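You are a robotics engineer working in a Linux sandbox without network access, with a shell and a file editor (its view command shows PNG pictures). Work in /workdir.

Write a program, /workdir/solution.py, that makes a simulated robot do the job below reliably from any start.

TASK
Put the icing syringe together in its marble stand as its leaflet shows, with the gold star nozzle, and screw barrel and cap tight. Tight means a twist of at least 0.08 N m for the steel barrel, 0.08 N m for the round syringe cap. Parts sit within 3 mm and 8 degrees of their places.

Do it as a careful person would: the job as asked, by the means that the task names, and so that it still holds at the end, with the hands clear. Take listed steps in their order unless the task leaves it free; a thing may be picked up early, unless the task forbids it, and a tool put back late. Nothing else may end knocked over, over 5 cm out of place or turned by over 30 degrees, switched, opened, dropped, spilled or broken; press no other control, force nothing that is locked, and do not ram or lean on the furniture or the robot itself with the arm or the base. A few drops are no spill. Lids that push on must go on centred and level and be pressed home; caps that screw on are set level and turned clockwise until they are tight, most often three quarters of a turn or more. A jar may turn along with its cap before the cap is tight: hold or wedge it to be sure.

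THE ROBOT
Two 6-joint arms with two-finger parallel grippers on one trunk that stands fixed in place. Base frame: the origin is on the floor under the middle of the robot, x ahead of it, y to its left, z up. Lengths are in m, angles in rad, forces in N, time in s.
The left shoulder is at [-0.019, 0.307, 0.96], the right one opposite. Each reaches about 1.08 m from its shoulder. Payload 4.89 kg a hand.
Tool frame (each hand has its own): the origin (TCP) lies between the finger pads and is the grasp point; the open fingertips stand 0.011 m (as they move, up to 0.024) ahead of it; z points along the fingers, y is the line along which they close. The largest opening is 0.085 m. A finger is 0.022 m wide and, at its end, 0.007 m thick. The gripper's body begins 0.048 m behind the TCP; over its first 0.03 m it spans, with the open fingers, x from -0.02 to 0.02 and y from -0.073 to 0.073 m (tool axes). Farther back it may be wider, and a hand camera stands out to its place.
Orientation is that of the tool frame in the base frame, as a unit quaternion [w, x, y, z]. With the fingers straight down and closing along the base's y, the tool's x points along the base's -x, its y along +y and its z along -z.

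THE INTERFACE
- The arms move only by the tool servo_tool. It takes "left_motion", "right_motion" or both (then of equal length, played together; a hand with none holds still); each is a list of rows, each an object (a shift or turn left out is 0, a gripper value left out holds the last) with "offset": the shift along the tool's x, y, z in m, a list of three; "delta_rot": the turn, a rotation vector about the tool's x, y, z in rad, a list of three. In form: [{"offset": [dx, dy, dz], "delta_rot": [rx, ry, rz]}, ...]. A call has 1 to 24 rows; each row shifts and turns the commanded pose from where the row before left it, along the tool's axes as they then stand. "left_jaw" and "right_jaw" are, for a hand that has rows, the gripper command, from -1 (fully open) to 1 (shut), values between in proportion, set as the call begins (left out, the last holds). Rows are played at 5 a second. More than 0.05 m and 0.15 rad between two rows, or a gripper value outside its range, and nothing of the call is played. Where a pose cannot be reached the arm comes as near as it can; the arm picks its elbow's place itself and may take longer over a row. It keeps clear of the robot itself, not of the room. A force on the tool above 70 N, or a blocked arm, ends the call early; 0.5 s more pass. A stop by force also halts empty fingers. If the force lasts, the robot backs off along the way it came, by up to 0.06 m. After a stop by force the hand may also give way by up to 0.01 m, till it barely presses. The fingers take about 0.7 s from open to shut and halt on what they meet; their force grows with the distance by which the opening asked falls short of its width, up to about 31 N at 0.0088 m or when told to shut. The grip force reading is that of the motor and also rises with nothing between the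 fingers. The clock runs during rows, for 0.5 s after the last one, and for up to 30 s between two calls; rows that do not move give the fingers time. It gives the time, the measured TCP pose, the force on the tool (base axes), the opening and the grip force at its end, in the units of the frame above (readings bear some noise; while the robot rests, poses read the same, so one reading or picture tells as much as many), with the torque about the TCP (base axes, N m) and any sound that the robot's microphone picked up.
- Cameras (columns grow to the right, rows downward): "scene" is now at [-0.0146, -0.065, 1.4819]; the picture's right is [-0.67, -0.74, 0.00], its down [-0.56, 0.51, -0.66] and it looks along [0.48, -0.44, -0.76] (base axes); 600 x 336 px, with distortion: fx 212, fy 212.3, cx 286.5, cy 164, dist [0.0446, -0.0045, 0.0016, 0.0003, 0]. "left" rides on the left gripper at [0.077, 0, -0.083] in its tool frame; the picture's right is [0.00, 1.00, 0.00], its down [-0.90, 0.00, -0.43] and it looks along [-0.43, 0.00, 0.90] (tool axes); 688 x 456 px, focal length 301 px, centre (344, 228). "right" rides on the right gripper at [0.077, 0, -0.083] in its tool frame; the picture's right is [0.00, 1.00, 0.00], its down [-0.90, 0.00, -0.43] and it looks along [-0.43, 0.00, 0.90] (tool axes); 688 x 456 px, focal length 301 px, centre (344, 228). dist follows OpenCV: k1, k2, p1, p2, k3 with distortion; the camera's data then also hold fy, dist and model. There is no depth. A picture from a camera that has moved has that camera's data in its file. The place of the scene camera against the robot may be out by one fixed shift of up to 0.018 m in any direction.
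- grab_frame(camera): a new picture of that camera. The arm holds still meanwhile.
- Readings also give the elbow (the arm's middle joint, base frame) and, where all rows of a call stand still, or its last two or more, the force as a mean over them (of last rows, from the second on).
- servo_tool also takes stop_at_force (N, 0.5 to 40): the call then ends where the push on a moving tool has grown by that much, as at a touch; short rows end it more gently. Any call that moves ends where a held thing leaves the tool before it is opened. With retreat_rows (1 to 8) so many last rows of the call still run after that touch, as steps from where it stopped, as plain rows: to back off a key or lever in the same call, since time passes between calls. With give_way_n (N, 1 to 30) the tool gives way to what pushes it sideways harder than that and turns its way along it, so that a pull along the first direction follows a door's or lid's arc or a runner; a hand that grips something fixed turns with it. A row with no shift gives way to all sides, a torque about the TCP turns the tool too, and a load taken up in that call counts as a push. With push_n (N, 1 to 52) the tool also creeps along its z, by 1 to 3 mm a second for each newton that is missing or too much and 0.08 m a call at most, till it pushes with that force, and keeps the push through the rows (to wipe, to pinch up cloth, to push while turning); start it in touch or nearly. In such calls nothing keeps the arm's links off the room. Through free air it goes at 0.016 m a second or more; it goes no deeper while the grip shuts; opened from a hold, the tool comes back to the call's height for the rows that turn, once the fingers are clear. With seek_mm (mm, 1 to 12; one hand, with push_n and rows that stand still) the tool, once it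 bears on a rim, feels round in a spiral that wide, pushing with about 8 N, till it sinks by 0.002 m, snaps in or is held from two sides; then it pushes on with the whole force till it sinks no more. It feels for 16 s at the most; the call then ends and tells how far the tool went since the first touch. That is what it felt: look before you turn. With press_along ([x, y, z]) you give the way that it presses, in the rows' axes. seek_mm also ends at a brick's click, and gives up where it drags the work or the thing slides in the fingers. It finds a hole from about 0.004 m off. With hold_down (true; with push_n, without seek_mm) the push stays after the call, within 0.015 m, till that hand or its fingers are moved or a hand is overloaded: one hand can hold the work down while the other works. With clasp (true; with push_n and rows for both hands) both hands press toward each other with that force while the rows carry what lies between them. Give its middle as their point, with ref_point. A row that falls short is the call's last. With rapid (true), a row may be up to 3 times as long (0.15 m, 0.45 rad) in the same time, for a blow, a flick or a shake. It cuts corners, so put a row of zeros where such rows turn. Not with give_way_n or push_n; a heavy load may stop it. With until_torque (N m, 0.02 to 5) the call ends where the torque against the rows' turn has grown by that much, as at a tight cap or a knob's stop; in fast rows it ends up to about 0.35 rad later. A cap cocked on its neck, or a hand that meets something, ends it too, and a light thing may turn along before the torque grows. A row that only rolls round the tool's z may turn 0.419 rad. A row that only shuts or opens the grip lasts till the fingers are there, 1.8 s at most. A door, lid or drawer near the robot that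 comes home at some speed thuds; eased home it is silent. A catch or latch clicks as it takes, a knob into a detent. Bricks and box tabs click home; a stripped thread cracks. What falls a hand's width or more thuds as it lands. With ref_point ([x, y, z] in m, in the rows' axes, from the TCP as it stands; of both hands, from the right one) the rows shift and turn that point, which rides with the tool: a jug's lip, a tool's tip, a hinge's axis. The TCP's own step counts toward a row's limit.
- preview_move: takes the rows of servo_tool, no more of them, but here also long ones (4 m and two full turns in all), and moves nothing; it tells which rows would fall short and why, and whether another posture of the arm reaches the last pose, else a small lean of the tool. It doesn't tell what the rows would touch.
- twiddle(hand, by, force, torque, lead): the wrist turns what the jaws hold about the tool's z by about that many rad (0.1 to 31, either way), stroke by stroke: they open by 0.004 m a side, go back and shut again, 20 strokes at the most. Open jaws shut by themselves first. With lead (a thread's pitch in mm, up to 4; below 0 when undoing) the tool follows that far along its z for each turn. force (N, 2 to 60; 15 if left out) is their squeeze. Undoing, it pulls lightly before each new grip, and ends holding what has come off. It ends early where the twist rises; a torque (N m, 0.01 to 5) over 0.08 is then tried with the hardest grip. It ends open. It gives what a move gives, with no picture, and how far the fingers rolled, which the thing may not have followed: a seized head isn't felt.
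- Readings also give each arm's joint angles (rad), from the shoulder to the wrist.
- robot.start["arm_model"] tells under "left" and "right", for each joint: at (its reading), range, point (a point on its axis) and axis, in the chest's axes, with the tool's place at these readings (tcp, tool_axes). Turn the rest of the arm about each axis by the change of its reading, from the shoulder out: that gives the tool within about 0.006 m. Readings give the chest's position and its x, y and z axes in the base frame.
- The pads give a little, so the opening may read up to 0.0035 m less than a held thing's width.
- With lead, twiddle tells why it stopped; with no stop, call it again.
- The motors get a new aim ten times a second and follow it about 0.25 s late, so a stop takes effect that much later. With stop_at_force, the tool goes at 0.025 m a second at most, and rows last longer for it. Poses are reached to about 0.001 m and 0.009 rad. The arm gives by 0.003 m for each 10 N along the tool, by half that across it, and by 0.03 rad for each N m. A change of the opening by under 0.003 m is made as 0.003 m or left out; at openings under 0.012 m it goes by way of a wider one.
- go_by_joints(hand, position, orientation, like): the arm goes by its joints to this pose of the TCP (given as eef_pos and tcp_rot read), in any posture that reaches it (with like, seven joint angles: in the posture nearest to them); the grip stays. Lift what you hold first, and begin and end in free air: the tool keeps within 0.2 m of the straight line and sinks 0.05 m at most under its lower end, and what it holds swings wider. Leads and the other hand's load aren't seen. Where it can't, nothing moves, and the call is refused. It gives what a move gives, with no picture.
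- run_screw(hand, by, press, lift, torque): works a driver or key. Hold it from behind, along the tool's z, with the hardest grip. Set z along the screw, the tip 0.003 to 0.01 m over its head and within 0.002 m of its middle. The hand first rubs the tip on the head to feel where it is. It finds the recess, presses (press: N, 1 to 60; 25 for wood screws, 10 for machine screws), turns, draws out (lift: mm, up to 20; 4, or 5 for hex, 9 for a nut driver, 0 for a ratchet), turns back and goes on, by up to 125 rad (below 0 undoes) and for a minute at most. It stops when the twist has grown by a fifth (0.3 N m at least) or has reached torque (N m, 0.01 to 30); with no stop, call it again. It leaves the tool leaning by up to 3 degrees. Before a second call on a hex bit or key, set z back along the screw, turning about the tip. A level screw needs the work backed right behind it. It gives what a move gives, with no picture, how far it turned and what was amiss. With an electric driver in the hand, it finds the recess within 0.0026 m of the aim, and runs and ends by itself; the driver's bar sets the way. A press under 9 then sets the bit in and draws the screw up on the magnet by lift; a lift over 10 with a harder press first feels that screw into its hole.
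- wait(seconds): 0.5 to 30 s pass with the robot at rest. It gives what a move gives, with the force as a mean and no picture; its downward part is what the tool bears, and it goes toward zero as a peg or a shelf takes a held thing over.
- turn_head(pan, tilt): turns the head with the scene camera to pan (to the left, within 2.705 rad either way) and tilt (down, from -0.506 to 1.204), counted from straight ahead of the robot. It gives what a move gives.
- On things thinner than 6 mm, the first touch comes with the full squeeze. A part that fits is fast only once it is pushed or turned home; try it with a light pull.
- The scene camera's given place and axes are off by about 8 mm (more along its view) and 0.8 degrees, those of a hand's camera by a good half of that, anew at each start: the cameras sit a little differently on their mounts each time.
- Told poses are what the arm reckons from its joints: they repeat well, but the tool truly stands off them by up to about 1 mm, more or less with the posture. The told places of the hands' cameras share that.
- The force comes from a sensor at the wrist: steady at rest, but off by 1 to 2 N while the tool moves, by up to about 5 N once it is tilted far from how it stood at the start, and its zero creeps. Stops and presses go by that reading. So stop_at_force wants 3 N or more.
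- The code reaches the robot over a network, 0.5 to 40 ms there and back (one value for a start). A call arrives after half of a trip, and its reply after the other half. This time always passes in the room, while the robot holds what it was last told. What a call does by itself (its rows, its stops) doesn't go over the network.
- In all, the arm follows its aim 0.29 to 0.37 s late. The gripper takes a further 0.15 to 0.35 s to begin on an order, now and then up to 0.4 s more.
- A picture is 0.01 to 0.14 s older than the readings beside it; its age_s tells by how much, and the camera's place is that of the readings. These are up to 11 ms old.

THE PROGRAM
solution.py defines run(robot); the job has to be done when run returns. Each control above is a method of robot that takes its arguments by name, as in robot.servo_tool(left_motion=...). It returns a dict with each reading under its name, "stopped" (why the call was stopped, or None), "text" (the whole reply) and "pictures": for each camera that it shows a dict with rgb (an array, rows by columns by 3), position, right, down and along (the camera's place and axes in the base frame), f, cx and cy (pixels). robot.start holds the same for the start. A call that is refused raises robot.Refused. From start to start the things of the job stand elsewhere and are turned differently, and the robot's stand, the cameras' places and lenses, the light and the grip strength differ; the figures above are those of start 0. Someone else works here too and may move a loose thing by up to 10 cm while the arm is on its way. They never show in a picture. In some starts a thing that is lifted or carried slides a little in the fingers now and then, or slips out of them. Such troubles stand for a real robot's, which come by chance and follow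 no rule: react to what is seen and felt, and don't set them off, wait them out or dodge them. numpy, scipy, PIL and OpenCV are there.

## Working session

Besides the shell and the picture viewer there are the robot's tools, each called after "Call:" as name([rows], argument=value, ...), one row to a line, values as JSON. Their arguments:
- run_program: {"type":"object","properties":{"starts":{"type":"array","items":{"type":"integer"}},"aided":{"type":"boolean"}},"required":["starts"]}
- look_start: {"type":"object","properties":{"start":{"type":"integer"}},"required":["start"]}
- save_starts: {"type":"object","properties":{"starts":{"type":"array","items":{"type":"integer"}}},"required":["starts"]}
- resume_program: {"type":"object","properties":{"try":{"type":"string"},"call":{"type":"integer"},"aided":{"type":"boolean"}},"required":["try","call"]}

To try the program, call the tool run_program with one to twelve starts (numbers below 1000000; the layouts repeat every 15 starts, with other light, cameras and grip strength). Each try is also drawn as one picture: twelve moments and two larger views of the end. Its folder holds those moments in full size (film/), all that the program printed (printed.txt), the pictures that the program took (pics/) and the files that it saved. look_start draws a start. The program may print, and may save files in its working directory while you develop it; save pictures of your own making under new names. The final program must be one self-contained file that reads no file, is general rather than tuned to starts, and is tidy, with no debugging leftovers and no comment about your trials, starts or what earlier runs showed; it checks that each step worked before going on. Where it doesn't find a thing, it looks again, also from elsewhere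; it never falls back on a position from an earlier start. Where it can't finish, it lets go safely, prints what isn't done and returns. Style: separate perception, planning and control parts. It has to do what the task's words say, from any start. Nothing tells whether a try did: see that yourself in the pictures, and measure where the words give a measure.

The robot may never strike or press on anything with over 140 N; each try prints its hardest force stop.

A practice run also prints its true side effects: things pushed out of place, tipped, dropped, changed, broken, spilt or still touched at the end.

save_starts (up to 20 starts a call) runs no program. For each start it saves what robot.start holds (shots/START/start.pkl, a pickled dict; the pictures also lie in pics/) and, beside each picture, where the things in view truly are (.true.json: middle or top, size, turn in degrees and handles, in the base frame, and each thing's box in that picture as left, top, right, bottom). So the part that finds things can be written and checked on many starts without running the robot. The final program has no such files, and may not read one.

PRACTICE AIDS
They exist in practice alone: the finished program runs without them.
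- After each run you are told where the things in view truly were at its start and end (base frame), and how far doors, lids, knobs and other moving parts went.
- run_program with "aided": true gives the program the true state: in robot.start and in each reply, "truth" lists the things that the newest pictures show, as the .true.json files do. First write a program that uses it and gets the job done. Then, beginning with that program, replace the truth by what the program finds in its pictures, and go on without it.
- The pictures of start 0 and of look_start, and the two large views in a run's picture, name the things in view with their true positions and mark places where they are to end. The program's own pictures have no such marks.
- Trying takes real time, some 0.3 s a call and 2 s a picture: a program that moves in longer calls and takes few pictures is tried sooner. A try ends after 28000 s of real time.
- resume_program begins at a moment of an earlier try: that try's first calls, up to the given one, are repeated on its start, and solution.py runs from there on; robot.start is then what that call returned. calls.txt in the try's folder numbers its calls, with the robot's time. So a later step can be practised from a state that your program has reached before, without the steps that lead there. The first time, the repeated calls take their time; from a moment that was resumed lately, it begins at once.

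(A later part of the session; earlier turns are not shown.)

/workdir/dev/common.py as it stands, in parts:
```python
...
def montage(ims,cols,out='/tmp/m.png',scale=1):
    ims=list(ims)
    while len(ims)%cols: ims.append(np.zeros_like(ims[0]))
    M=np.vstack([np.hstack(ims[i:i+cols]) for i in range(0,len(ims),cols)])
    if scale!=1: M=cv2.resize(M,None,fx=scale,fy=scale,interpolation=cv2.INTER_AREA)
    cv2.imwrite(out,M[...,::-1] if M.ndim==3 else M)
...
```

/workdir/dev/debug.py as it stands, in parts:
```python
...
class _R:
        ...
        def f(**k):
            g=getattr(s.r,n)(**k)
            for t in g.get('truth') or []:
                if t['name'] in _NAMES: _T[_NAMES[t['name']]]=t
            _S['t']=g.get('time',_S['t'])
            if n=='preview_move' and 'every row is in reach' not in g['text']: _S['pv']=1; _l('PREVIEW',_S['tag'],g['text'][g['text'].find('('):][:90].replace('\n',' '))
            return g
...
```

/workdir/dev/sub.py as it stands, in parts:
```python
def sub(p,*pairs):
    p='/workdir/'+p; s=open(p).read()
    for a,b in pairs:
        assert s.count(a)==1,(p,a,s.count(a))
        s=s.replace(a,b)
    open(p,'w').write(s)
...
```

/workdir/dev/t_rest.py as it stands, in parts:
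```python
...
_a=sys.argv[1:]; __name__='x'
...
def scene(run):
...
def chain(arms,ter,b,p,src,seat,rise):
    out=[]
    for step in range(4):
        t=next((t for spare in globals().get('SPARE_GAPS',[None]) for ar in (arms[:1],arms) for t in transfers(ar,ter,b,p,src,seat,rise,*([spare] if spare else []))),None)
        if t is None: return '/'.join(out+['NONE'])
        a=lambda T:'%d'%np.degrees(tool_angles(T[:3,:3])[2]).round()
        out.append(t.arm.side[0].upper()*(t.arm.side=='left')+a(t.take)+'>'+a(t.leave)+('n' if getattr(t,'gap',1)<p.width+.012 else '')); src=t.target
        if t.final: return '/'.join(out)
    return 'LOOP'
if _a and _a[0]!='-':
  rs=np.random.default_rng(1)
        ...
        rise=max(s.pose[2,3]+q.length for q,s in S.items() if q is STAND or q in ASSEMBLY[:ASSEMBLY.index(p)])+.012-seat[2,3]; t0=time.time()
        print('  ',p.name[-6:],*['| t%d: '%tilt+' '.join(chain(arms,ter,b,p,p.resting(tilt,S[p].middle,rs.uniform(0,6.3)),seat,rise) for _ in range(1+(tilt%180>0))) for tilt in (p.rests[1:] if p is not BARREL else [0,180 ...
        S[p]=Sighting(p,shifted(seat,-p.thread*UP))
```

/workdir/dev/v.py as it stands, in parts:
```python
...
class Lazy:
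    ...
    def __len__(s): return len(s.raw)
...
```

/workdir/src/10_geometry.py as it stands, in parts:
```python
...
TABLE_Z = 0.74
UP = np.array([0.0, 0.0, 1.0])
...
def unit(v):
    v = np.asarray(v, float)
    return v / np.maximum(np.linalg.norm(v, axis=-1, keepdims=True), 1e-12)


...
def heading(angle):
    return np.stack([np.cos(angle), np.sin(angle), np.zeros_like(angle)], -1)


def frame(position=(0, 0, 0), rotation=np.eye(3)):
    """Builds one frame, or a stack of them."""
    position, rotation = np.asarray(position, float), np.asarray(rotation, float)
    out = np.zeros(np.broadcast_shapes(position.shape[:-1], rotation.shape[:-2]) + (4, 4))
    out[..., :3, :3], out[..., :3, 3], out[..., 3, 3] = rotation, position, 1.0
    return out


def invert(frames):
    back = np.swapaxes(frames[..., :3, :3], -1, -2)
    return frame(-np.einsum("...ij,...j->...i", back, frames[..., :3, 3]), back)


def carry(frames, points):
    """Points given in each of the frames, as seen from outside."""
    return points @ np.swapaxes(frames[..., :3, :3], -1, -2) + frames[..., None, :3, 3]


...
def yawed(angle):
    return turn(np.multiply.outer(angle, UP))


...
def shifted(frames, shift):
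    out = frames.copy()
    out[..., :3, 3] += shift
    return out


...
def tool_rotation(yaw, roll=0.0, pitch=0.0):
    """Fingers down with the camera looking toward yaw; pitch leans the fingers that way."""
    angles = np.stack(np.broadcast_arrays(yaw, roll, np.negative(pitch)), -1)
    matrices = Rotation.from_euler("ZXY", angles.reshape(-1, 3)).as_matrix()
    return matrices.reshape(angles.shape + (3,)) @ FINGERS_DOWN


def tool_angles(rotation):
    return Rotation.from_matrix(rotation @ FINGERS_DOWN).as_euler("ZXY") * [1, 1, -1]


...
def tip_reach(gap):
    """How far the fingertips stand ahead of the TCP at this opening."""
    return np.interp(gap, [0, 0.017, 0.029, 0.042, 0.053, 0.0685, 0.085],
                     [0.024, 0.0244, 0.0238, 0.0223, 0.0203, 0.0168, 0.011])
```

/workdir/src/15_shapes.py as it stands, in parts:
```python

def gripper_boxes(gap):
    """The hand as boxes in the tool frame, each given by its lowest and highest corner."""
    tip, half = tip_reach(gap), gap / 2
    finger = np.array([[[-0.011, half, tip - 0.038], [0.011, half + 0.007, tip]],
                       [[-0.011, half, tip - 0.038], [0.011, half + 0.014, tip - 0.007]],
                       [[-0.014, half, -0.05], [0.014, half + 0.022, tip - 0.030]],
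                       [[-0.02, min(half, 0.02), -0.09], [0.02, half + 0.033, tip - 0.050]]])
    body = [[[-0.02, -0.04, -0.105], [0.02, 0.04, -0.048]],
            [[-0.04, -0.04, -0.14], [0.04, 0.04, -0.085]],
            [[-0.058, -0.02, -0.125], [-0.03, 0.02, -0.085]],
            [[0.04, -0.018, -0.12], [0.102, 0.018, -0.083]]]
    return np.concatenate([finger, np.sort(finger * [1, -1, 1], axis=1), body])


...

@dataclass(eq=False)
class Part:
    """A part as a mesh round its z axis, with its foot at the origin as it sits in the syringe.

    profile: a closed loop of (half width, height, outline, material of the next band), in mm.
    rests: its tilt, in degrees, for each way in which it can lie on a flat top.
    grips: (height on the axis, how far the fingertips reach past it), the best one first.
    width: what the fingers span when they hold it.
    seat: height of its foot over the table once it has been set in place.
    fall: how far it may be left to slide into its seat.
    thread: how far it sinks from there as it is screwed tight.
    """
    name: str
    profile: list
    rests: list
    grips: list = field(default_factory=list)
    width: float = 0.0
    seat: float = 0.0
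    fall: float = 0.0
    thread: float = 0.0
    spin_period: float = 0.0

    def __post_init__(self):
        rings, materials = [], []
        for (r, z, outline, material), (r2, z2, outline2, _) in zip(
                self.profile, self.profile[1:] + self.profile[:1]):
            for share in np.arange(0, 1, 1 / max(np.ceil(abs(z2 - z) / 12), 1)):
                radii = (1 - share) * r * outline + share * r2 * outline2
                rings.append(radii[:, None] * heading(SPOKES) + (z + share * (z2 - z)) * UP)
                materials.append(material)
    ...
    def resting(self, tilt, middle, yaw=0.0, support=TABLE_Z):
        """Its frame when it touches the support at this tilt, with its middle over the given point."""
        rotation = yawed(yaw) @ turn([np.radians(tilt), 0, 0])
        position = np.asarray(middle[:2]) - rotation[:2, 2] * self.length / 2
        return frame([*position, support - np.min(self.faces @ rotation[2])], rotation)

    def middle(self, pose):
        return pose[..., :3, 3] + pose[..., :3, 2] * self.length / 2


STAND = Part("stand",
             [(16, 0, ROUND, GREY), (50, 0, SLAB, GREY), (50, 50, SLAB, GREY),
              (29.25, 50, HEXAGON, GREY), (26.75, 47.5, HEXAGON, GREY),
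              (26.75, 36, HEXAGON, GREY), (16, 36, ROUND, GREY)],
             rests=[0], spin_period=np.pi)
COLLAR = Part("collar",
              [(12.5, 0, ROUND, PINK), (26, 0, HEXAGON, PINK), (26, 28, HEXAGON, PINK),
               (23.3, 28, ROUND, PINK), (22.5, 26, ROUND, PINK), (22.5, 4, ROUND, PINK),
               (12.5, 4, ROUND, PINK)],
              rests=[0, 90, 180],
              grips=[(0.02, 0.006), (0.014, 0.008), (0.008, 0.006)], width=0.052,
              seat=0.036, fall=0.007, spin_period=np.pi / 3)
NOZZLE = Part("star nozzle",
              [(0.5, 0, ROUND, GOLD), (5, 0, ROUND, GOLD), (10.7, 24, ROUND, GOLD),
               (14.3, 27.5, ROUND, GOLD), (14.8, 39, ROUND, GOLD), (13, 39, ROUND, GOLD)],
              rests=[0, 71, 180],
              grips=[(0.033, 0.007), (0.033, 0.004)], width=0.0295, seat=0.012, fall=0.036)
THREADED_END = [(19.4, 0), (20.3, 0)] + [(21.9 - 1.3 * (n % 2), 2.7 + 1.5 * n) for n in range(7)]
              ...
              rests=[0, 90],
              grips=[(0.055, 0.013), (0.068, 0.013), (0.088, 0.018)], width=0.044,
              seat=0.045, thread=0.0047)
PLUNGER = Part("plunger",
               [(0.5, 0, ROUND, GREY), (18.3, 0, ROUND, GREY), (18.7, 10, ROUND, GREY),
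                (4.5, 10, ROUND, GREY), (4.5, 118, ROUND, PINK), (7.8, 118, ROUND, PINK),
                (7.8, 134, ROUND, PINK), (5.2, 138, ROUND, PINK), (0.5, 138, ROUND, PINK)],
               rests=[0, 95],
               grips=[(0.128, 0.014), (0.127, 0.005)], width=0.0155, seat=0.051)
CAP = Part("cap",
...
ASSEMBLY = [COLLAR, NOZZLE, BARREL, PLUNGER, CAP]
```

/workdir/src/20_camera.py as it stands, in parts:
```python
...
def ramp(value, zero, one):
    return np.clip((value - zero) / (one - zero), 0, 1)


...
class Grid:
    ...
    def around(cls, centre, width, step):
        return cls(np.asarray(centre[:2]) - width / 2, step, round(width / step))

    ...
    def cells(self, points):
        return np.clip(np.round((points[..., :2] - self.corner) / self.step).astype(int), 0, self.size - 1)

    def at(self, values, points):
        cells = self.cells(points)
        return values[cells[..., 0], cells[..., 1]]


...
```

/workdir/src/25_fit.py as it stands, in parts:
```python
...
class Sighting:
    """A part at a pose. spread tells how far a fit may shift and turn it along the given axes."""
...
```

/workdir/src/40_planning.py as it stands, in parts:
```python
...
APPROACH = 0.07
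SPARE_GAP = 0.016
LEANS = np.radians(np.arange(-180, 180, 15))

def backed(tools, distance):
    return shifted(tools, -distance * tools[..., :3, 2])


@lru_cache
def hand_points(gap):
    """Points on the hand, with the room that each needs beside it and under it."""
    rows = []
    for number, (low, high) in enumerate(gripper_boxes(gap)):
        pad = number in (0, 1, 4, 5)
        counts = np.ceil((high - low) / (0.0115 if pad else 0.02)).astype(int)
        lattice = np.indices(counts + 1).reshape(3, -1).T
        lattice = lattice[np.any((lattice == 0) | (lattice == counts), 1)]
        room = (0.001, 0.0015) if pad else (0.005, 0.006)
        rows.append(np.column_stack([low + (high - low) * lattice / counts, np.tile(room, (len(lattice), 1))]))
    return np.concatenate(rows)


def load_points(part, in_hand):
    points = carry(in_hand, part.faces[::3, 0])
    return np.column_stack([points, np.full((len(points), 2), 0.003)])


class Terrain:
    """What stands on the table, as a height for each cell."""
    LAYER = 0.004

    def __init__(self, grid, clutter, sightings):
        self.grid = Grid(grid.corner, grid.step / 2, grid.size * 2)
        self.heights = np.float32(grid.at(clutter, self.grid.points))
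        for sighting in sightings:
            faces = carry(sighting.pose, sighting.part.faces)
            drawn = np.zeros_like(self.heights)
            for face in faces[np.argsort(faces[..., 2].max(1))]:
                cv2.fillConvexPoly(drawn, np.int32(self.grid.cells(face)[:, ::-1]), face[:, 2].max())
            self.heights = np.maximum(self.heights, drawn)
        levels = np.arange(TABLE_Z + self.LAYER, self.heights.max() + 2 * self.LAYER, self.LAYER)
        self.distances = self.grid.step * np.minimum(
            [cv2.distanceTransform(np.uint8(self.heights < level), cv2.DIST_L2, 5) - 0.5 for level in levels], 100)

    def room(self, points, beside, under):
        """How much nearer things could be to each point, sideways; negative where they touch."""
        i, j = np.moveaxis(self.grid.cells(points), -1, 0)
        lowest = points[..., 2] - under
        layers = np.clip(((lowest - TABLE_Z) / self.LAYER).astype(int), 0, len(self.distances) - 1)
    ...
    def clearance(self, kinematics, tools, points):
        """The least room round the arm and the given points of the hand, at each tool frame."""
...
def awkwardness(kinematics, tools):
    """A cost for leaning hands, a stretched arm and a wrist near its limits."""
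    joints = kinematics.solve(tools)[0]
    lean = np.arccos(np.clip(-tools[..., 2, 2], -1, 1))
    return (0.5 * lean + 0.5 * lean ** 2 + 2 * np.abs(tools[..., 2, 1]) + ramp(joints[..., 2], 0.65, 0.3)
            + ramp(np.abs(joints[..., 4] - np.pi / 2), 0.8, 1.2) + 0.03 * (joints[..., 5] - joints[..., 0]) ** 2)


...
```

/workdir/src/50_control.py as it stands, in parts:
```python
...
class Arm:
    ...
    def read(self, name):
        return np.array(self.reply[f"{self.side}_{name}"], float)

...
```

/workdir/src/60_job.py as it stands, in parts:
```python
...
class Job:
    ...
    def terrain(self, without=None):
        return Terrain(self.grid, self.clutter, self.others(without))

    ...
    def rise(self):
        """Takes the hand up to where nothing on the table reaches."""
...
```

```bash
cd /workdir && mkdir -p old && cp -r src old/src016 && cat dev/sub.py && cat > /tmp/e1.py <<'E'
exec(open('/workdir/dev/sub.py').read())
S='src/15_shapes.py'
sub(S,('''@dataclass(eq=False)
class Part:''','''@dataclass(frozen=True)
class Grip:
    """The pads close on a point of a part's axis, at this height, where the part has this width.

    The fingertips reach past that point by depth; it lies aside of the pads' middle line.
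    For taking and leaving, the fingers open by spare more than the width.
    """
    height: float
    width: float
    depth: float
    aside: float = 0.0
    spare: float = 0.016

    @property
    def opening(self):
        return self.width + self.spare


def corner_grips(height, width, depth, aside):
    """Grips with either corner of the pads, for a leaning hand close over the table."""
    return [Grip(height, width, depth, way * aside, 0.01) for way in (1, -1)]


@dataclass(eq=False)
class Part:'''),
('''    grips: (height on the axis, how far the fingertips reach past it), the best one first.
    width: what the fingers span when they hold it.
''','''    topples: for tilts at which it may be let go, the rest into which it then settles.
    grips: the ways to hold it, the best one first.
'''),
('''    thread: how far it sinks from there as it is screwed tight.
''','''    thread: how far it sinks from there as it is screwed tight, held by turning_grip.
'''),
('''    grips: list = field(default_factory=list)
    width: float = 0.0
''','''    topples: dict = field(default_factory=dict)
    grips: list = field(default_factory=list)
'''),
('''    thread: float = 0.0
''','''    thread: float = 0.0
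    turning_grip: Grip = None
'''),
('''              rests=[0, 90, 180],
              grips=[(0.02, 0.006), (0.014, 0.008), (0.008, 0.006)], width=0.052,
''','''              rests=[0, 90, 180], topples={30: 0, 45: 0, 60: 0},
              grips=[Grip(0.02, 0.052, 0.006), Grip(0.014, 0.052, 0.008), Grip(0.008, 0.052, 0.006),
                     Grip(0.02, 0.052, 0.006, spare=0.008), Grip(0.014, 0.052, 0.001, spare=0.008)],
'''),
('''              rests=[0, 71, 180],
              grips=[(0.033, 0.007), (0.033, 0.004)], width=0.0295, seat=0.012, fall=0.036)''',
'''              rests=[0, 71, 180], topples={90: 71, 105: 71},
              grips=[Grip(0.033, 0.0295, 0.007), Grip(0.033, 0.0295, 0.004),
                     Grip(0.032, 0.0295, 0.004, spare=0.008), *corner_grips(0.032, 0.0295, 0.0035, 0.0075)],
              seat=0.012, fall=0.036)'''),
('''              grips=[(0.055, 0.013), (0.068, 0.013), (0.088, 0.018)], width=0.044,
              seat=0.045, thread=0.0047)''',
'''              grips=[Grip(0.055, 0.044, 0.013), Grip(0.068, 0.044, 0.013), Grip(0.088, 0.044, 0.018),
                     *(Grip(height, 0.044, 0.009, spare=0.008) for height in (0.055, 0.08, 0.025))],
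              seat=0.045, thread=0.0047, turning_grip=Grip(0.088, 0.044, 0.018))'''),
('''               grips=[(0.128, 0.014), (0.127, 0.005)], width=0.0155, seat=0.051)''',
'''               grips=[Grip(0.128, 0.0155, 0.014), *(Grip(height, 0.009, 0.006) for height in (0.05, 0.075)),
                      Grip(0.127, 0.0155, 0.005)],
               seat=0.051)'''),
('''           rests=[0, 90, 180],
           grips=[(0.01, 0.007), (0.012, 0.004)], width=0.053, seat=0.136, thread=0.0045)''',
'''           rests=[0, 90, 180], topples={30: 0, 45: 0, 60: 0},
           grips=[Grip(0.01, 0.053, 0.007), Grip(0.012, 0.053, 0.004), Grip(0.009, 0.053, 0.006, spare=0.008),
                  *corner_grips(0.008, 0.053, 0.005, 0.005)],
           seat=0.136, thread=0.0045, turning_grip=Grip(0.01, 0.053, 0.007))'''))

P='src/40_planning.py'
sub(P,('SPARE_GAP = 0.016\n',''))
t=open(P).read(); t=t[:t.index('@lru_cache\ndef grasp_frames')]+'''@lru_cache
def grasp_frames(part, grip):
    """Tool frames in the part's frame by lean and spin, and at which leans the part fits into the hand."""
    spins = np.arange(0, 2 * np.pi - 0.01, part.spin_period or np.radians(15))
    frames = frame(grip.height * UP, tool_rotation(spins, 0.0, LEANS[:, None]))
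    frames = frames @ frame([grip.aside, 0, grip.depth - tip_reach(grip.width)])
    points = carry(invert(frames[:, 0]), part.faces[:, 0])[..., None, :]
    boxes = gripper_boxes(grip.width)
    margins = np.where(np.isin(np.arange(len(boxes)), FINGER_BOXES), -0.001, 0.003)[:, None]
    inside = np.all((points > boxes[:, 0] - margins) & (points < boxes[:, 1] + margins), -1)
    return frames, ~inside.any((-1, -2))


def grip_options(arms, terrain, part, grip, pose, fall, rise):
    """Costs by arm, lean and spin, and the tool's frames, for one grip on the part at a pose."""
    frames, fits = grasp_frames(part, grip)
    tools, shut, opened = pose @ frames, hand_points(grip.width), hand_points(grip.opening)
    tips = carry(tools, np.concatenate([points[points[:, 2] > 0.01, :3] for points in (shut, opened)]))
    lift = np.maximum(terrain.grid.at(terrain.heights, tips) + 0.002 - tips[..., 2], 0).max(-1)
    possible = fits[:, None] & (tools[..., 2, 2] < 0.01) & (lift <= fall + 0.0004)
    tools = shifted(tools, lift[..., None] * UP)
    costs = np.full((len(arms), *possible.shape), np.inf)
    for cost, arm in zip(costs, arms):
        room = np.where(possible, np.inf, -1)
        for moved, points in ((tools, opened), (backed(tools, APPROACH), opened),
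                              (shifted(tools, rise * UP), shut), (backed(tools, APPROACH / 2), opened)):
            free = room > 0.001
            room[free] = np.minimum(room[free], terrain.clearance(arm.kinematics, moved[free], points))
        free = room > 0.001
        cost[free] = awkwardness(arm.kinematics, tools[free]) + 1.5 * ramp(room[free], 0.02, 0) ** 2 + 30 * lift[free]
    return costs + 0.3 * part.grips.index(grip), tools


def grasp_options(arms, terrain, part, pose, fall=0.0, rise=0.03):
    """Costs by arm, grip, lean and spin, and the tool's frames, for taking or leaving the part at a pose.

    The part may be held up to fall above the pose, and must be free to go straight up by rise.
    """
    if not part.spin_period:
        pose = pose @ frame(rotation=yawed(-np.arctan2(pose[2, 0], pose[2, 1] + 1e-3)))
    costs, tools = zip(*(grip_options(arms, terrain, part, grip, pose, fall, rise) for grip in part.grips))
    return np.stack(costs, 1), np.array(tools)


@dataclass
class Transfer:
    """One carry: the arm and its grip, the tool's frames at both ends, and where the part is left.

    There it is either in its seat (final), at rest on the table, or left to topple.
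    """
    arm: object
    grip: Grip
    take: np.ndarray
    leave: np.ndarray
    target: np.ndarray
    final: bool = False
    topples: bool = False


def open_table(terrain, bare):
    """For each cell, the distance to the nearest thing or to the table's edge."""
    return np.minimum(terrain.distances[1], terrain.grid.step * ndimage.distance_transform_edt(bare))


def spare_poses(terrain, bare, part, around):
    """Ways to leave the part on free table for a change of grip: its pose then, and once it is at rest."""
    grid, room, spots = terrain.grid, open_table(terrain, bare), []
    merit = np.minimum(room, 0.09) - 0.15 * np.linalg.norm(grid.points - around[:2], axis=-1)
    for _ in range(3):
        spots.append(grid.points[np.unravel_index(merit.argmax(), merit.shape)])
        merit[np.linalg.norm(grid.points - spots[-1], axis=-1) < 0.1] = -1
    steady = [tilt for tilt in part.rests if (part, tilt) not in ((NOZZLE, 0), (COLLAR, 90))]
    for spot, tilt in itertools.product(spots, [*steady, *part.topples]):
        for yaw in np.arange(0, 2 * np.pi, np.pi / 4) if tilt % 180 else [0.0]:
            pose = part.resting(tilt, spot, yaw)
            if tilt in part.topples:  # A hexagon held by its flats comes down on a corner.
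                pose = pose @ frame(rotation=yawed(part.spin_period / 2))
                pose[2, 3] += TABLE_Z - carry(pose, part.faces[:, 0])[:, 2].min()
            if grid.at(room, carry(pose, part.centres)).min() > 0.02:
                yield pose, part.resting(part.topples[tilt], spot, yaw) if tilt in part.topples else pose


def transfers(arms, terrain, bare, part, source, seat, rise):
    """First carries that bring the part nearer to its seat, the best first.

    If no one grip suits both ends, the part is laid down on the way, twice at the most.
    """
    def ranked(ends, **kind):
        totals = np.array([take_costs[..., None] + costs[..., None, :] + value for _, costs, _, value, _ in ends])
        for choice in zip(*np.unravel_index(np.argsort(totals, None)[:60:3], totals.shape)):
            if np.isfinite(totals[choice]):
                end, arm, grip, lean, first, last = choice
                pose, _, tools, _, topples = ends[end]
                yield Transfer(arms[arm], part.grips[grip], take_tools[grip, lean, first], tools[grip, lean, last],
                               pose, topples=topples, **kind)

    take_costs, take_tools = grasp_options(arms, terrain, part, source)
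    if np.isinf(take_costs).all():
        return
    seat_costs, seat_tools = grasp_options(arms, terrain, part, seat, part.fall, rise)
    yield from ranked([(seat, seat_costs, seat_tools, 0.0, False)], final=True)
    stops, onward = [], seat_costs.min(-1)
    for pose, rest in spare_poses(terrain, bare, part, (part.middle(seat) + arms[0].kinematics.base * 0.4) / 1.4):
        costs, tools = grasp_options(arms, terrain, part, pose)
        stops.append((pose, costs, tools, costs if rest is pose else grasp_options(arms, terrain, part, rest)[0],
                      rest is not pose))
    for _ in range(2 if stops else 0):
        ends = [(pose, costs, tools, np.min(retake.min(-1) + onward), topples)
                for pose, costs, tools, retake, topples in stops]
        yield from ranked(ends)
        onward = np.min([costs.min(-1) + value for _, costs, _, value, _ in ends], 0)


def shoves(kinematics, terrain, around, bare, sighting):
    """Pushes with the shut fingers that take a hemmed-in part into the open, the best first.

    Each is given by the tool's frames at its start and end. Unlike terrain, around includes the part.
    """
    part, axis, found = sighting.part, sighting.pose[:3, 2], []
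    core = carry(sighting.pose, part.centres - 0.004 * part.normals)[::3]
    room, hand, lengths = open_table(terrain, bare), hand_points(0.0), np.arange(0, 0.121, 0.01)
    height = max(carry(sighting.pose, part.centres)[:, 2].min(), TABLE_Z) + 0.005 + tip_reach(0.0)
    for swerve in np.radians(np.arange(0, 360, 15)):
        angle = np.arctan2(axis[1], axis[0]) + swerve
        moved = core + lengths[:, None, None] * heading(angle)
        free = np.logical_and.accumulate((terrain.room(moved, 0, -0.004).min(1) > -1) | (lengths == 0))
        gains = np.where(free, np.minimum(terrain.grid.at(room, moved).min(1), 0.035), -1)
        gains -= gains[0] + 0.08 * lengths
        if gains.max() < 0.005:
            continue
        rolling = 4 * np.abs(np.sin(swerve)) * np.sin(sighting.tilt)
        places = [*sighting.middle[:2], height] - np.arange(0.02, 0.1, 0.003)[:, None] * heading(angle)
        for yaw, pitch in itertools.product(angle + np.arange(4) * np.pi / 2, (0, 0.3, -0.3)):
            starts = frame(places, tool_rotation(yaw, 0, pitch))
            for start in starts[around.clearance(kinematics, starts, hand) > 0.001][:1]:
                path = shifted(np.array([start] * 8), np.linspace(0, lengths[gains.argmax()] + 0.004, 8)[:, None]
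                               * heading(angle))
                if terrain.clearance(kinematics, np.concatenate([path, backed(path, APPROACH)]), hand).min() > 0:
                    found.append((rolling + awkwardness(kinematics, start) - 100 * gains.max(), start, path[-1]))
    return [shove[1:] for shove in sorted(found, key=lambda shove: shove[0])]
'''
open(P,'w').write(t)
sub(S,('''def gripper_boxes(gap):''','''PAD_BOXES, FINGER_BOXES = (0, 1, 4, 5), (0, 1, 2, 4, 5, 6)


def gripper_boxes(gap):'''))
sub(P,('pad = number in (0, 1, 4, 5)','pad = number in PAD_BOXES'))
E
python3 /tmp/e1.py && python3 - <<'E'
exec(open('/workdir/dev/sub.py').read())
sub('/workdir/dev/t_rest.py',("""        t=next((t for spare in globals().get('SPARE_GAPS',[None]) for ar in (arms[:1],arms) for t in transfers(ar,ter,b,p,src,seat,rise,*([spare] if spare else []))),None)""",
"""        t=next((t for ar in (arms[:1],arms) for t in transfers(ar,ter,b,p,src,seat,rise)),None)"""),
("""+('n' if getattr(t,'gap',1)<p.width+.012 else '')); src=t.target""","""+'g%d'%p.grips.index(t.grip)); src=t.target
        if t.topples: tl=int(round(np.degrees(np.arccos(src[2,2])))); out[-1]+='T%d'%tl; src=p.resting(p.topples[tl],p.middle(src),np.arctan2(src[1,2],src[0,2])+np.pi/2)"""),
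("p.resting(tilt,S[p].middle,rs.uniform(0,6.3))","freepose(ter,b,p,tilt,S[p].middle)"),
("if _a and _a[0]!='-':","""def freepose(ter,b,p,tilt,m,lo=.015,hi=1):
    room=open_table(ter,b)
    for k in range(100000):
        q=p.resting(tilt,m[:2]+rs.uniform(-1,1,2)*(.07+k*1e-4),rs.uniform(0,6.3))
        if lo<ter.grid.at(room,carry(q,p.centres)).min()<hi: return q
rs=np.random.default_rng(1)
if _a and _a[0]!='-':"""))
E
time python3 dev/t_rest.py 016_start34 016_start37 016_start42
```

```text
def sub(p,*pairs):
    p='/workdir/'+p; s=open(p).read()
    for a,b in pairs:
        assert s.count(a)==1,(p,a,s.count(a))
        s=s.replace(a,b)
    open(p,'w').write(s)
def between(p,a,b,new):
    p='/workdir/'+p; s=open(p).read(); i=s.index(a); j=s.index(b,i) if b else len(s)
    open(p,'w').write(s[:i]+new+s[j:])
016_start34Traceback (most recent call last):
  File "<stdin>", line 2, in <module>
  File "<string>", line 2, in sub
FileNotFoundError: [Errno 2] No such file or directory: '/workdir//workdir/dev/t_rest.py'
Traceback (most recent call last):
  File "/workdir/dev/t_rest.py", line 30, in <module>
    print('  ',p.name[-6:],*['| t%d: '%tilt+' '.join(chain(arms,ter,b,p,p.resting(tilt,S[p].middle,rs.uniform(0,6.3)),seat,rise) for _ in range(1+(tilt%180>0))) for tilt in (p.rests[1:] if p is not BARREL else [0,180])],'%.0fs'%(time.time()-t0),flush=True)
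                                            ~~~~~~~~^^^^^^^^^^^^^^^^^^^^^^^^^^^^^^^^^^^^^^^^^^^^^^^^^^^^^^^^^^^^^^^^^^^^^^^^^^^^^^^^^^^^^^^^^^^^^^^^^^^^^^^^^^^^
  File "/workdir/dev/t_rest.py", line 30, in <genexpr>
    print('  ',p.name[-6:],*['| t%d: '%tilt+' '.join(chain(arms,ter,b,p,p.resting(tilt,S[p].middle,rs.uniform(0,6.3)),seat,rise) for _ in range(1+(tilt%180>0))) for tilt in (p.rests[1:] if p is not BARREL else [0,180])],'%.0fs'%(time.time()-t0),flush=True)
                                                     ~~~~~^^^^^^^^^^^^^^^^^^^^^^^^^^^^^^^^^^^^^^^^^^^^^^^^^^^^^^^^^^^^^^^^^^^^^^
  File "/workdir/dev/t_rest.py", line 20, in chain
    out.append(t.arm.side[0].upper()*(t.arm.side=='left')+a(t.take)+'>'+a(t.leave)+('n' if getattr(t,'gap',1)<p.width+.012 else '')); src=t.target
                                                                                                              ^^^^^^^
AttributeError: 'Part' object has no attribute 'width'

real	0m2.503s
user	0m2.545s
sys	0m0.140s
```

```bash
cd /workdir && python3 - <<'E'
exec(open('/workdir/dev/sub.py').read())
sub('dev/t_rest.py',("""        t=next((t for spare in globals().get('SPARE_GAPS',[None]) for ar in (arms[:1],arms) for t in transfers(ar,ter,b,p,src,seat,rise,*([spare] if spare else []))),None)""",
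"""        t=next((t for ar in (arms[:1],arms) for t in transfers(ar,ter,b,p,src,seat,rise)),None)"""),
("""+('n' if getattr(t,'gap',1)<p.width+.012 else '')); src=t.target""","""+'g%d'%p.grips.index(t.grip)); src=t.target
        if t.topples: tl=int(round(np.degrees(np.arccos(src[2,2])))); out[-1]+='T%d'%tl; src=p.resting(p.topples[tl],p.middle(src),np.arctan2(src[1,2],src[0,2])+np.pi/2)"""),
("p.resting(tilt,S[p].middle,rs.uniform(0,6.3))","freepose(ter,b,p,tilt,S[p].middle)"),
("if _a and _a[0]!='-':","""def freepose(ter,b,p,tilt,m,lo=.015,hi=1):
    room=open_table(ter,b)
    for k in range(100000):
        q=p.resting(tilt,m[:2]+rs.uniform(-1,1,2)*(.07+k*1e-4),rs.uniform(0,6.3))
        if lo<ter.grid.at(room,carry(q,p.centres)).min()<hi: return q
rs=np.random.default_rng(1)
if _a and _a[0]!='-':"""))
E
time python3 dev/t_rest.py 016_start34 016_start37 016_start42
```

```text
016_start34
   collar | t90: 0>-30g0T60/0>0g0 0>30g0T60/0>0g0 | t180: NONE 10s
   nozzle | t71: -4>-75g0 34>0g0T105/-26>45g0 | t180: 0>0g1/-45>30g3T105/-41>30g0 7s
   barrel | t0: 0>0g2 | t180: -60>30g0/-30>60g0 1s
   lunger | t95: 10>10g1/-5>90g3 L-5>-5g1/-5>90g3 1s
   cap | t90: -15>75g0 -30>60g0 | t180: -45>45g3/-45>45g0 5s
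016_start37
   collar | t90: 0>-30g0T60/0>0g0 0>-30g0T60/0>0g0 | t180: NONE 11s
   nozzle | t71: -26>45g0 -26>45g0 | t180: -45>30g3T105/-41>30g0 3s
   barrel | t0: 0>0g2 | t180: -60>30g0/-15>75g0 0s
   lunger | t95: 20>-75g1/0>0g0 -10>-10g1/-5>90g3 1s
   cap | t90: 45>-45g0 -30>60g0 | t180: -45>45g3/-45>45g0 5s
016_start42
   collar | t90: NONE 0>-30g3T60/0>0g0 | t180: NONE 7s
   nozzle | t71: -26>45g0 26>-45g0 | t180: -45>30g3T105/-26>45g0 3s
   barrel | t0: -15>-15g2 | t180: -60>30g0/-30>60g0 1s
   lunger | t95: 10>10g1/5>-90g3 NONE 0s
   cap | t90: -30>60g0 -30>60g0 | t180: -45>45g3/-30>60g0 5s
real	1m0.955s
user	1m0.079s
sys	0m1.065s
```

```bash
cd /workdir && cat > /tmp/t.py <<'E'
import sys; sys.argv=['x','-']
exec(open('/workdir/dev/t_rest.py').read())
grid,H,bare,S,arms=scene('016_start37')
def show(p,pose,lab):
    ter=Terrain(grid,H,[s for q,s in S.items() if q is not p])
    c,t=grasp_options(arms[:1],ter,p,pose)
    for g,grip in enumerate(p.grips):
        print(lab,g,'fits',[int(round(np.degrees(l))) for l in LEANS[~grasp_frames(p,grip)[1]]].__len__(),'ok',[(int(round(np.degrees(LEANS[l]))),int(round(np.degrees(tool_angles(t[g,l,c[0,g,l].argmin()][:3,:3])[2])))) for l in range(24) if np.isfinite(c[0,g,l]).any()])
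sp=[.62,-.2]
show(COLLAR,COLLAR.resting(180,sp),'c180')
q=COLLAR.resting(60,sp,1.57)@frame(rotation=yawed(np.pi/6)); q[2,3]+=TABLE_Z-carry(q,COLLAR.faces[:,0])[:,2].min()
show(COLLAR,q,'c60')
show(PLUNGER,PLUNGER.resting(95,sp,1.57),'p95'); show(PLUNGER,PLUNGER.resting(0,sp,1.57),'p0')
print([[int(round(np.degrees(l))) for l in LEANS[~grasp_frames(PLUNGER,g)[1]]] for g in PLUNGER.grips])
E
python3 /tmp/t.py; grep -h -B3 -A3 "TRANSFER plunger" runs/016_start39/log.txt | cut -c1-120 | tail -4; grep -h -A8 "grip plunger" runs/016_start39/log.txt runs/016_start40/log.txt | grep -E "grip|lower|servo" | cut -c1-150
```

```text
c180 0 fits 0 ok [(-180, 0)]
c180 1 fits 0 ok [(-180, 0), (-165, 15), (165, -15)]
c180 2 fits 0 ok [(-180, 0), (-165, 15), (-150, 30), (-135, 45), (120, -60), (135, -45), (150, -30), (165, -15)]
c180 3 fits 0 ok [(-180, 0)]
c180 4 fits 0 ok [(-180, 0), (-165, 15), (-150, 30), (-135, 45), (120, -60), (135, -45), (150, -30), (165, -15)]
c60 0 fits 0 ok [(-45, -4), (-30, 11), (15, -45), (30, -30), (45, -15), (60, 0), (75, 15), (90, 30), (105, 45)]
c60 1 fits 0 ok [(15, -45), (30, -30), (45, -15), (60, 0), (75, 15), (90, 30), (105, 45)]
c60 2 fits 0 ok [(15, -45), (30, -30), (45, -15), (60, 0), (75, 15), (90, 30), (105, 45)]
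c60 3 fits 0 ok [(-60, -19), (-45, -4), (-30, 11), (15, -45), (30, -30), (45, -15), (60, 0), (75, 15), (90, 30), (105, 45)]
c60 4 fits 0 ok [(-60, -19), (-45, -4), (-30, 11), (15, -45), (30, -30), (45, -15), (60, 0), (75, 15), (90, 30), (105, 45)]
p95 0 fits 6 ok []
p95 1 fits 10 ok [(-105, -10), (-90, 5), (45, -50), (60, -35), (75, -20), (90, -5), (105, 10), (120, 25)]
p95 2 fits 10 ok [(60, -35), (75, -20), (90, -5), (105, 10), (120, 25)]
p95 3 fits 6 ok [(90, -5)]
p0 0 fits 6 ok [(-90, -90), (-75, -75), (-60, -60), (-45, -45), (-30, -30), (-15, -15), (0, 0), (15, 15), (30, 30), (45, 45), (60, 60), (75, 75)]
p0 1 fits 10 ok [(-75, -75), (-60, -60), (-45, -45), (-30, -30), (30, 30), (45, 45), (60, 60)]
p0 2 fits 10 ok [(-90, -90), (-75, -75), (-60, -60), (-45, -45), (45, 45), (60, 60)]
p0 3 fits 6 ok [(-90, -90), (-75, -75), (-60, -60), (-45, -45), (-30, -30), (-15, -15), (0, 0), (15, 15), (30, 30), (45, 45), (60, 60), (75, 75)]
[[-180, -165, -150, 135, 150, 165], [-180, -165, -150, -135, -15, 0, 15, 135, 150, 165], [-180, -165, -150, -30, -15, 0, 15, 30, 150, 165], [-180, -165, -150, 135, 150, 165]]
 281.1 TRANSFER plunger right True [5.2, -0.0, 15.0] [-5.0, 0.0, 15.0]
 281.1 track plunger pick plu 0.80 [1.7, 0.2, 0.0] at [784.7, -184.8]
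 286.8   servo 18 stop_  tcp [781.6, -185.7, 877.5] F [0.0, -0.2, -0.1] tw -0.005 q6 0.19 g 31.9 
 286.8 track plunger pick plu 0.72 [1.7, -0.0, 0.0] at [784.7, -185.0]
 288.6 grip plunger g 15.6 F [0.0, -0.5, -0.1] tw -0.008
 299.9   servo 24 stop_  tcp [832.8, -52.8, 939.9] F [-0.1, 0.6, -0.8] tw -0.035 q6 0.39 g 15.6 
 301.5   servo 4 stop_ stop tcp [833.4, -51.5, 928.6] F [-0.1, 0.2, 0.2] tw -0.005 q6 0.39 g 15.6 
 301.5 lower True foot-target [-0.6, -0.5, 1.1] F [-0.1, 0.2, 0.2]
 284.7 grip plunger g 15.6 F [-0.4, 0.1, 0.4] tw 0.010
 296.6   servo 24 stop_  tcp [786.2, -46.4, 942.5] F [0.5, 0.5, -0.5] tw 0.008 q6 0.37 g 15.6 
 298.2   servo 4 stop_ stop tcp [786.1, -45.7, 929.8] F [0.5, 0.5, 0.2] tw -0.001 q6 0.37 g 15.6 
 298.2 lower True foot-target [0.3, 0.4, 0.9] F [0.5, 0.5, 0.2]
```

```bash
cd /workdir && python3 - <<'E'
exec(open('/workdir/dev/sub.py').read())
sub('src/15_shapes.py',("""rests=[0, 90, 180], topples={30: 0, 45: 0, 60: 0},
              grips=[Grip(0.02""","""rests=[0, 90, 180], topples={45: 0, 60: 0, 90: 90},
              grips=[Grip(0.02"""),("topples={30: 0, 45: 0, 60: 0}","topples={45: 0, 60: 0}"))
sub('src/40_planning.py',("""    steady = [tilt for tilt in part.rests if (part, tilt) not in ((NOZZLE, 0), (COLLAR, 90))]
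    for spot, tilt in itertools.product(spots, [*steady, *part.topples]):
""","""    steady = [tilt for tilt in part.rests if part is not NOZZLE or tilt > 0]
    for spot, tilt in itertools.product(spots, {*steady, *part.topples}):
"""),("""# A hexagon held by its flats comes down on a corner.
                pose = pose @ frame(rotation=yawed(part.spin_period / 2))""","""# A hexagon held by its flats comes down on a corner.
                pose = pose @ frame(rotation=yawed(part.spin_period / 3))"""))
E
cat > dev/t_bulk.py <<'E'
import sys; _r=sys.argv[1:]; sys.argv=['x','-']
exec(open('/workdir/dev/t_rest.py').read())
rs=np.random.default_rng(int(_r[0]))
for run in _r[1:]:
    grid,H,bare,S,arms=scene(run); print(run)
    for p in ASSEMBLY:
        oth=[s for q,s in S.items() if q is not p]; ter=Terrain(grid,H,oth); seat=S[STAND].pose@frame(p.seat*UP); b=grid.at(bare,ter.grid.points)
        rise=max(s.pose[2,3]+q.length for q,s in S.items() if q is STAND or q in ASSEMBLY[:ASSEMBLY.index(p)])+.012-seat[2,3]; t0=time.time(); o=[]
        for tilt in p.rests:
          for lo,hi in ((0,.003),(.003,1)):
            if tilt==0 and lo: continue
            q=freepose(ter,b,p,tilt,S[STAND].middle,lo,hi); r=''; q0=q
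            for k in range(3):
                c=chain(arms,ter,b,p,q,seat,rise)
                if c!='NONE': break
                sh=next((x for a in arms for x in shoves(a.kinematics,ter,Terrain(grid,H,oth+[Sighting(p,q)]),b,Sighting(p,q))),None)
                if sh is None: break
                d=sh[1][:3,3]-sh[0][:3,3]; q=shifted(q,d-.004*unit(d)); r+='S%d/'%(np.linalg.norm(d)*1000)
            o.append('t%d%s:%s'%(tilt,'' if lo else 'h',r+(str(c.count('/')+1) if 'NONE' not in c and c!='LOOP' else c+str(np.round(p.middle(q0)[:2],2)))))
        print('  ',p.name[-6:],*o,'%.0fs'%(time.time()-t0),flush=True)
        S[p]=Sighting(p,shifted(seat,-p.thread*UP))
E
export OMP_NUM_THREADS=1; (python3 dev/t_bulk.py 1 016_start34 016_start37 016_start42 016_start38 > /tmp/o1 2>&1 &  python3 dev/t_bulk.py 2 016_start39 016_start40 016_start43 016_start44 > /tmp/o2 2>&1; wait); cat /tmp/o1 /tmp/o2
```

```text
016_start34
   collar t0h:1 t90h:2 t90:2 t180h:3 t180:3 12s
   nozzle t0h:1 t71h:S84/1 t71:2 t180h:NONE[ 0.88 -0.05] t180:2 6s
   barrel t0h:1 t90h:1 t90:1 0s
   lunger t0h:1 t95h:1 t95:NONE[0.87 0.04] 1s
   cap t0h:1 t90h:S84/1 t90:1 t180h:2 t180:2 8s
016_start37
   collar t0h:1 t90h:2 t90:2 t180h:3 t180:S104/NONE[ 0.92 -0.11] 19s
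   nozzle t0h:1 t71h:2 t71:1 t180h:3 t180:2 11s
   barrel t0h:1 t90h:NONE[ 0.79 -0.22] t90:S73/2 1s
   lunger t0h:1 t95h:S14/NONE[ 0.78 -0.11] t95:NONE[ 0.89 -0.1 ] 1s
   cap t0h:1 t90h:S74/1 t90:S83/1 t180h:2 t180:NONE[ 0.92 -0.1 ] 5s
016_start42
   collar t0h:1 t90h:S113/2 t90:2 t180h:3 t180:3 11s
   nozzle t0h:1 t71h:NONE[ 0.56 -0.55] t71:NONE[ 0.6  -0.45] t180h:3 t180:3 12s
   barrel t0h:1 t90h:2 t90:1 1s
   lunger t0h:1 t95h:1 t95:S53/2 1s
   cap t0h:1 t90h:NONE[ 0.67 -0.58] t90:1 t180h:2 t180:2 9s
016_start38
   collar t0h:1 t90h:NONE[0.69 0.02] t90:2 t180h:S84/NONE[0.82 0.02] t180:3 17s
   nozzle t0h:1 t71h:NONE[ 0.7  -0.07] t71:S84/1 t180h:NONE[ 0.71 -0.1 ] t180:NONE[ 0.69 -0.1 ] 2s
   barrel t0h:1 t90h:2 t90:2 2s
   lunger t0h:1 t95h:NONE[ 0.71 -0.1 ] t95:1 1s
   cap t0h:1 t90h:2 t90:1 t180h:3 t180:3 22s
016_start39
   collar t0h:NONE[ 0.78 -0.12] t90h:2 t90:2 t180h:3 t180:3 11s
   nozzle t0h:1 t71h:1 t71:1 t180h:NONE[0.78 0.01] t180:2 3s
   barrel t0h:1 t90h:NONE[ 0.88 -0.13] t90:NONE[ 0.76 -0.09] 1s
   lunger t0h:1 t95h:NONE[ 0.77 -0.07] t95:NONE[ 0.77 -0.07] 1s
   cap t0h:1 t90h:S74/2 t90:1 t180h:2 t180:2 11s
016_start40
   collar t0h:1 t90h:2 t90:2 t180h:3 t180:3 12s
   nozzle t0h:1 t71h:2 t71:1 t180h:NONE[ 0.83 -0.11] t180:3 9s
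   barrel t0h:1 t90h:S93/1 t90:NONE[0.85 0.03] 1s
   lunger t0h:1 t95h:1 t95:NONE[0.83 0.02] 1s
   cap t0h:1 t90h:1 t90:2 t180h:2 t180:2 13s
016_start43
   collar t0h:1 t90h:NONE[ 0.94 -0.21] t90:NONE[ 0.79 -0.23] t180h:NONE[ 0.8  -0.23] t180:NONE[ 0.8  -0.24] 12s
   nozzle t0h:1 t71h:NONE[ 0.91 -0.24] t71:NONE[ 0.79 -0.2 ] t180h:NONE[ 0.83 -0.1 ] t180:3 6s
   barrel t0h:1 t90h:NONE[ 0.79 -0.22] t90:1 1s
   lunger t0h:1 t95h:NONE[ 0.79 -0.19] t95:NONE[ 0.94 -0.24] 1s
   cap t0h:1 t90h:S124/1 t90:2 t180h:2 t180:2 12s
016_start44
   collar t0h:1 t90h:2 t90:NONE[0.78 0.13] t180h:NONE[0.78 0.14] t180:S44/NONE[ 0.85 -0.01] 13s
   nozzle t0h:1 t71h:NONE[ 0.71 -0.  ] t71:S44/1 t180h:2 t180:3 10s
   barrel t0h:1 t90h:2 t90:S84/1 1s
   lunger t0h:1 t95h:NONE[0.71 0.12] t95:NONE[0.7 0. ] 1s
   cap t0h:1 t90h:2 t90:2 t180h:3 t180:2 22s
```

```bash
cd /workdir && python3 - <<'E'
exec(open('/workdir/dev/sub.py').read())
sub('dev/t_bulk.py',("""            o.append(""","""            if 'NONE' in c:
                T=Terrain(grid,H,oth+[Sighting(p,q)]); im=cv2.applyColorMap(np.uint8(np.clip((T.heights-TABLE_Z)/.15,0,1)**.5*255),cv2.COLORMAP_VIRIDIS)[...,::-1].copy(); im[~b&(T.heights<=TABLE_Z)]=(90,90,90)
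                im[T.heights>ter.heights]=(255,80,80); i,j=T.grid.cells(p.middle(q)); im=cv2.resize(im[i-70:i+70,j-70:j+70][::-1,::-1],(280,280),interpolation=0)
                cv2.putText(im,run[-2:]+p.name[-3:]+str(tilt)+r,(3,14),0,.5,(255,255,255),1); FAILS.append((im,run,p.name,q))
                montage([f[0] for f in FAILS],5,'/tmp/f%s.png'%_r[0]); pickle.dump([f[1:] for f in FAILS],open('/tmp/f%s.pkl'%_r[0],'wb'))
            o.append("""),("rs=np.random.default_rng(int(_r[0]))","rs=np.random.default_rng(int(_r[0])); FAILS=[]"))
E
export OMP_NUM_THREADS=1; (python3 dev/t_bulk.py 1 016_start34 016_start37 016_start42 016_start38 > /tmp/o1 2>&1 &  python3 dev/t_bulk.py 2 016_start39 016_start40 016_start43 016_start44 > /tmp/o2 2>&1; wait)
```

```text
(no output)
```

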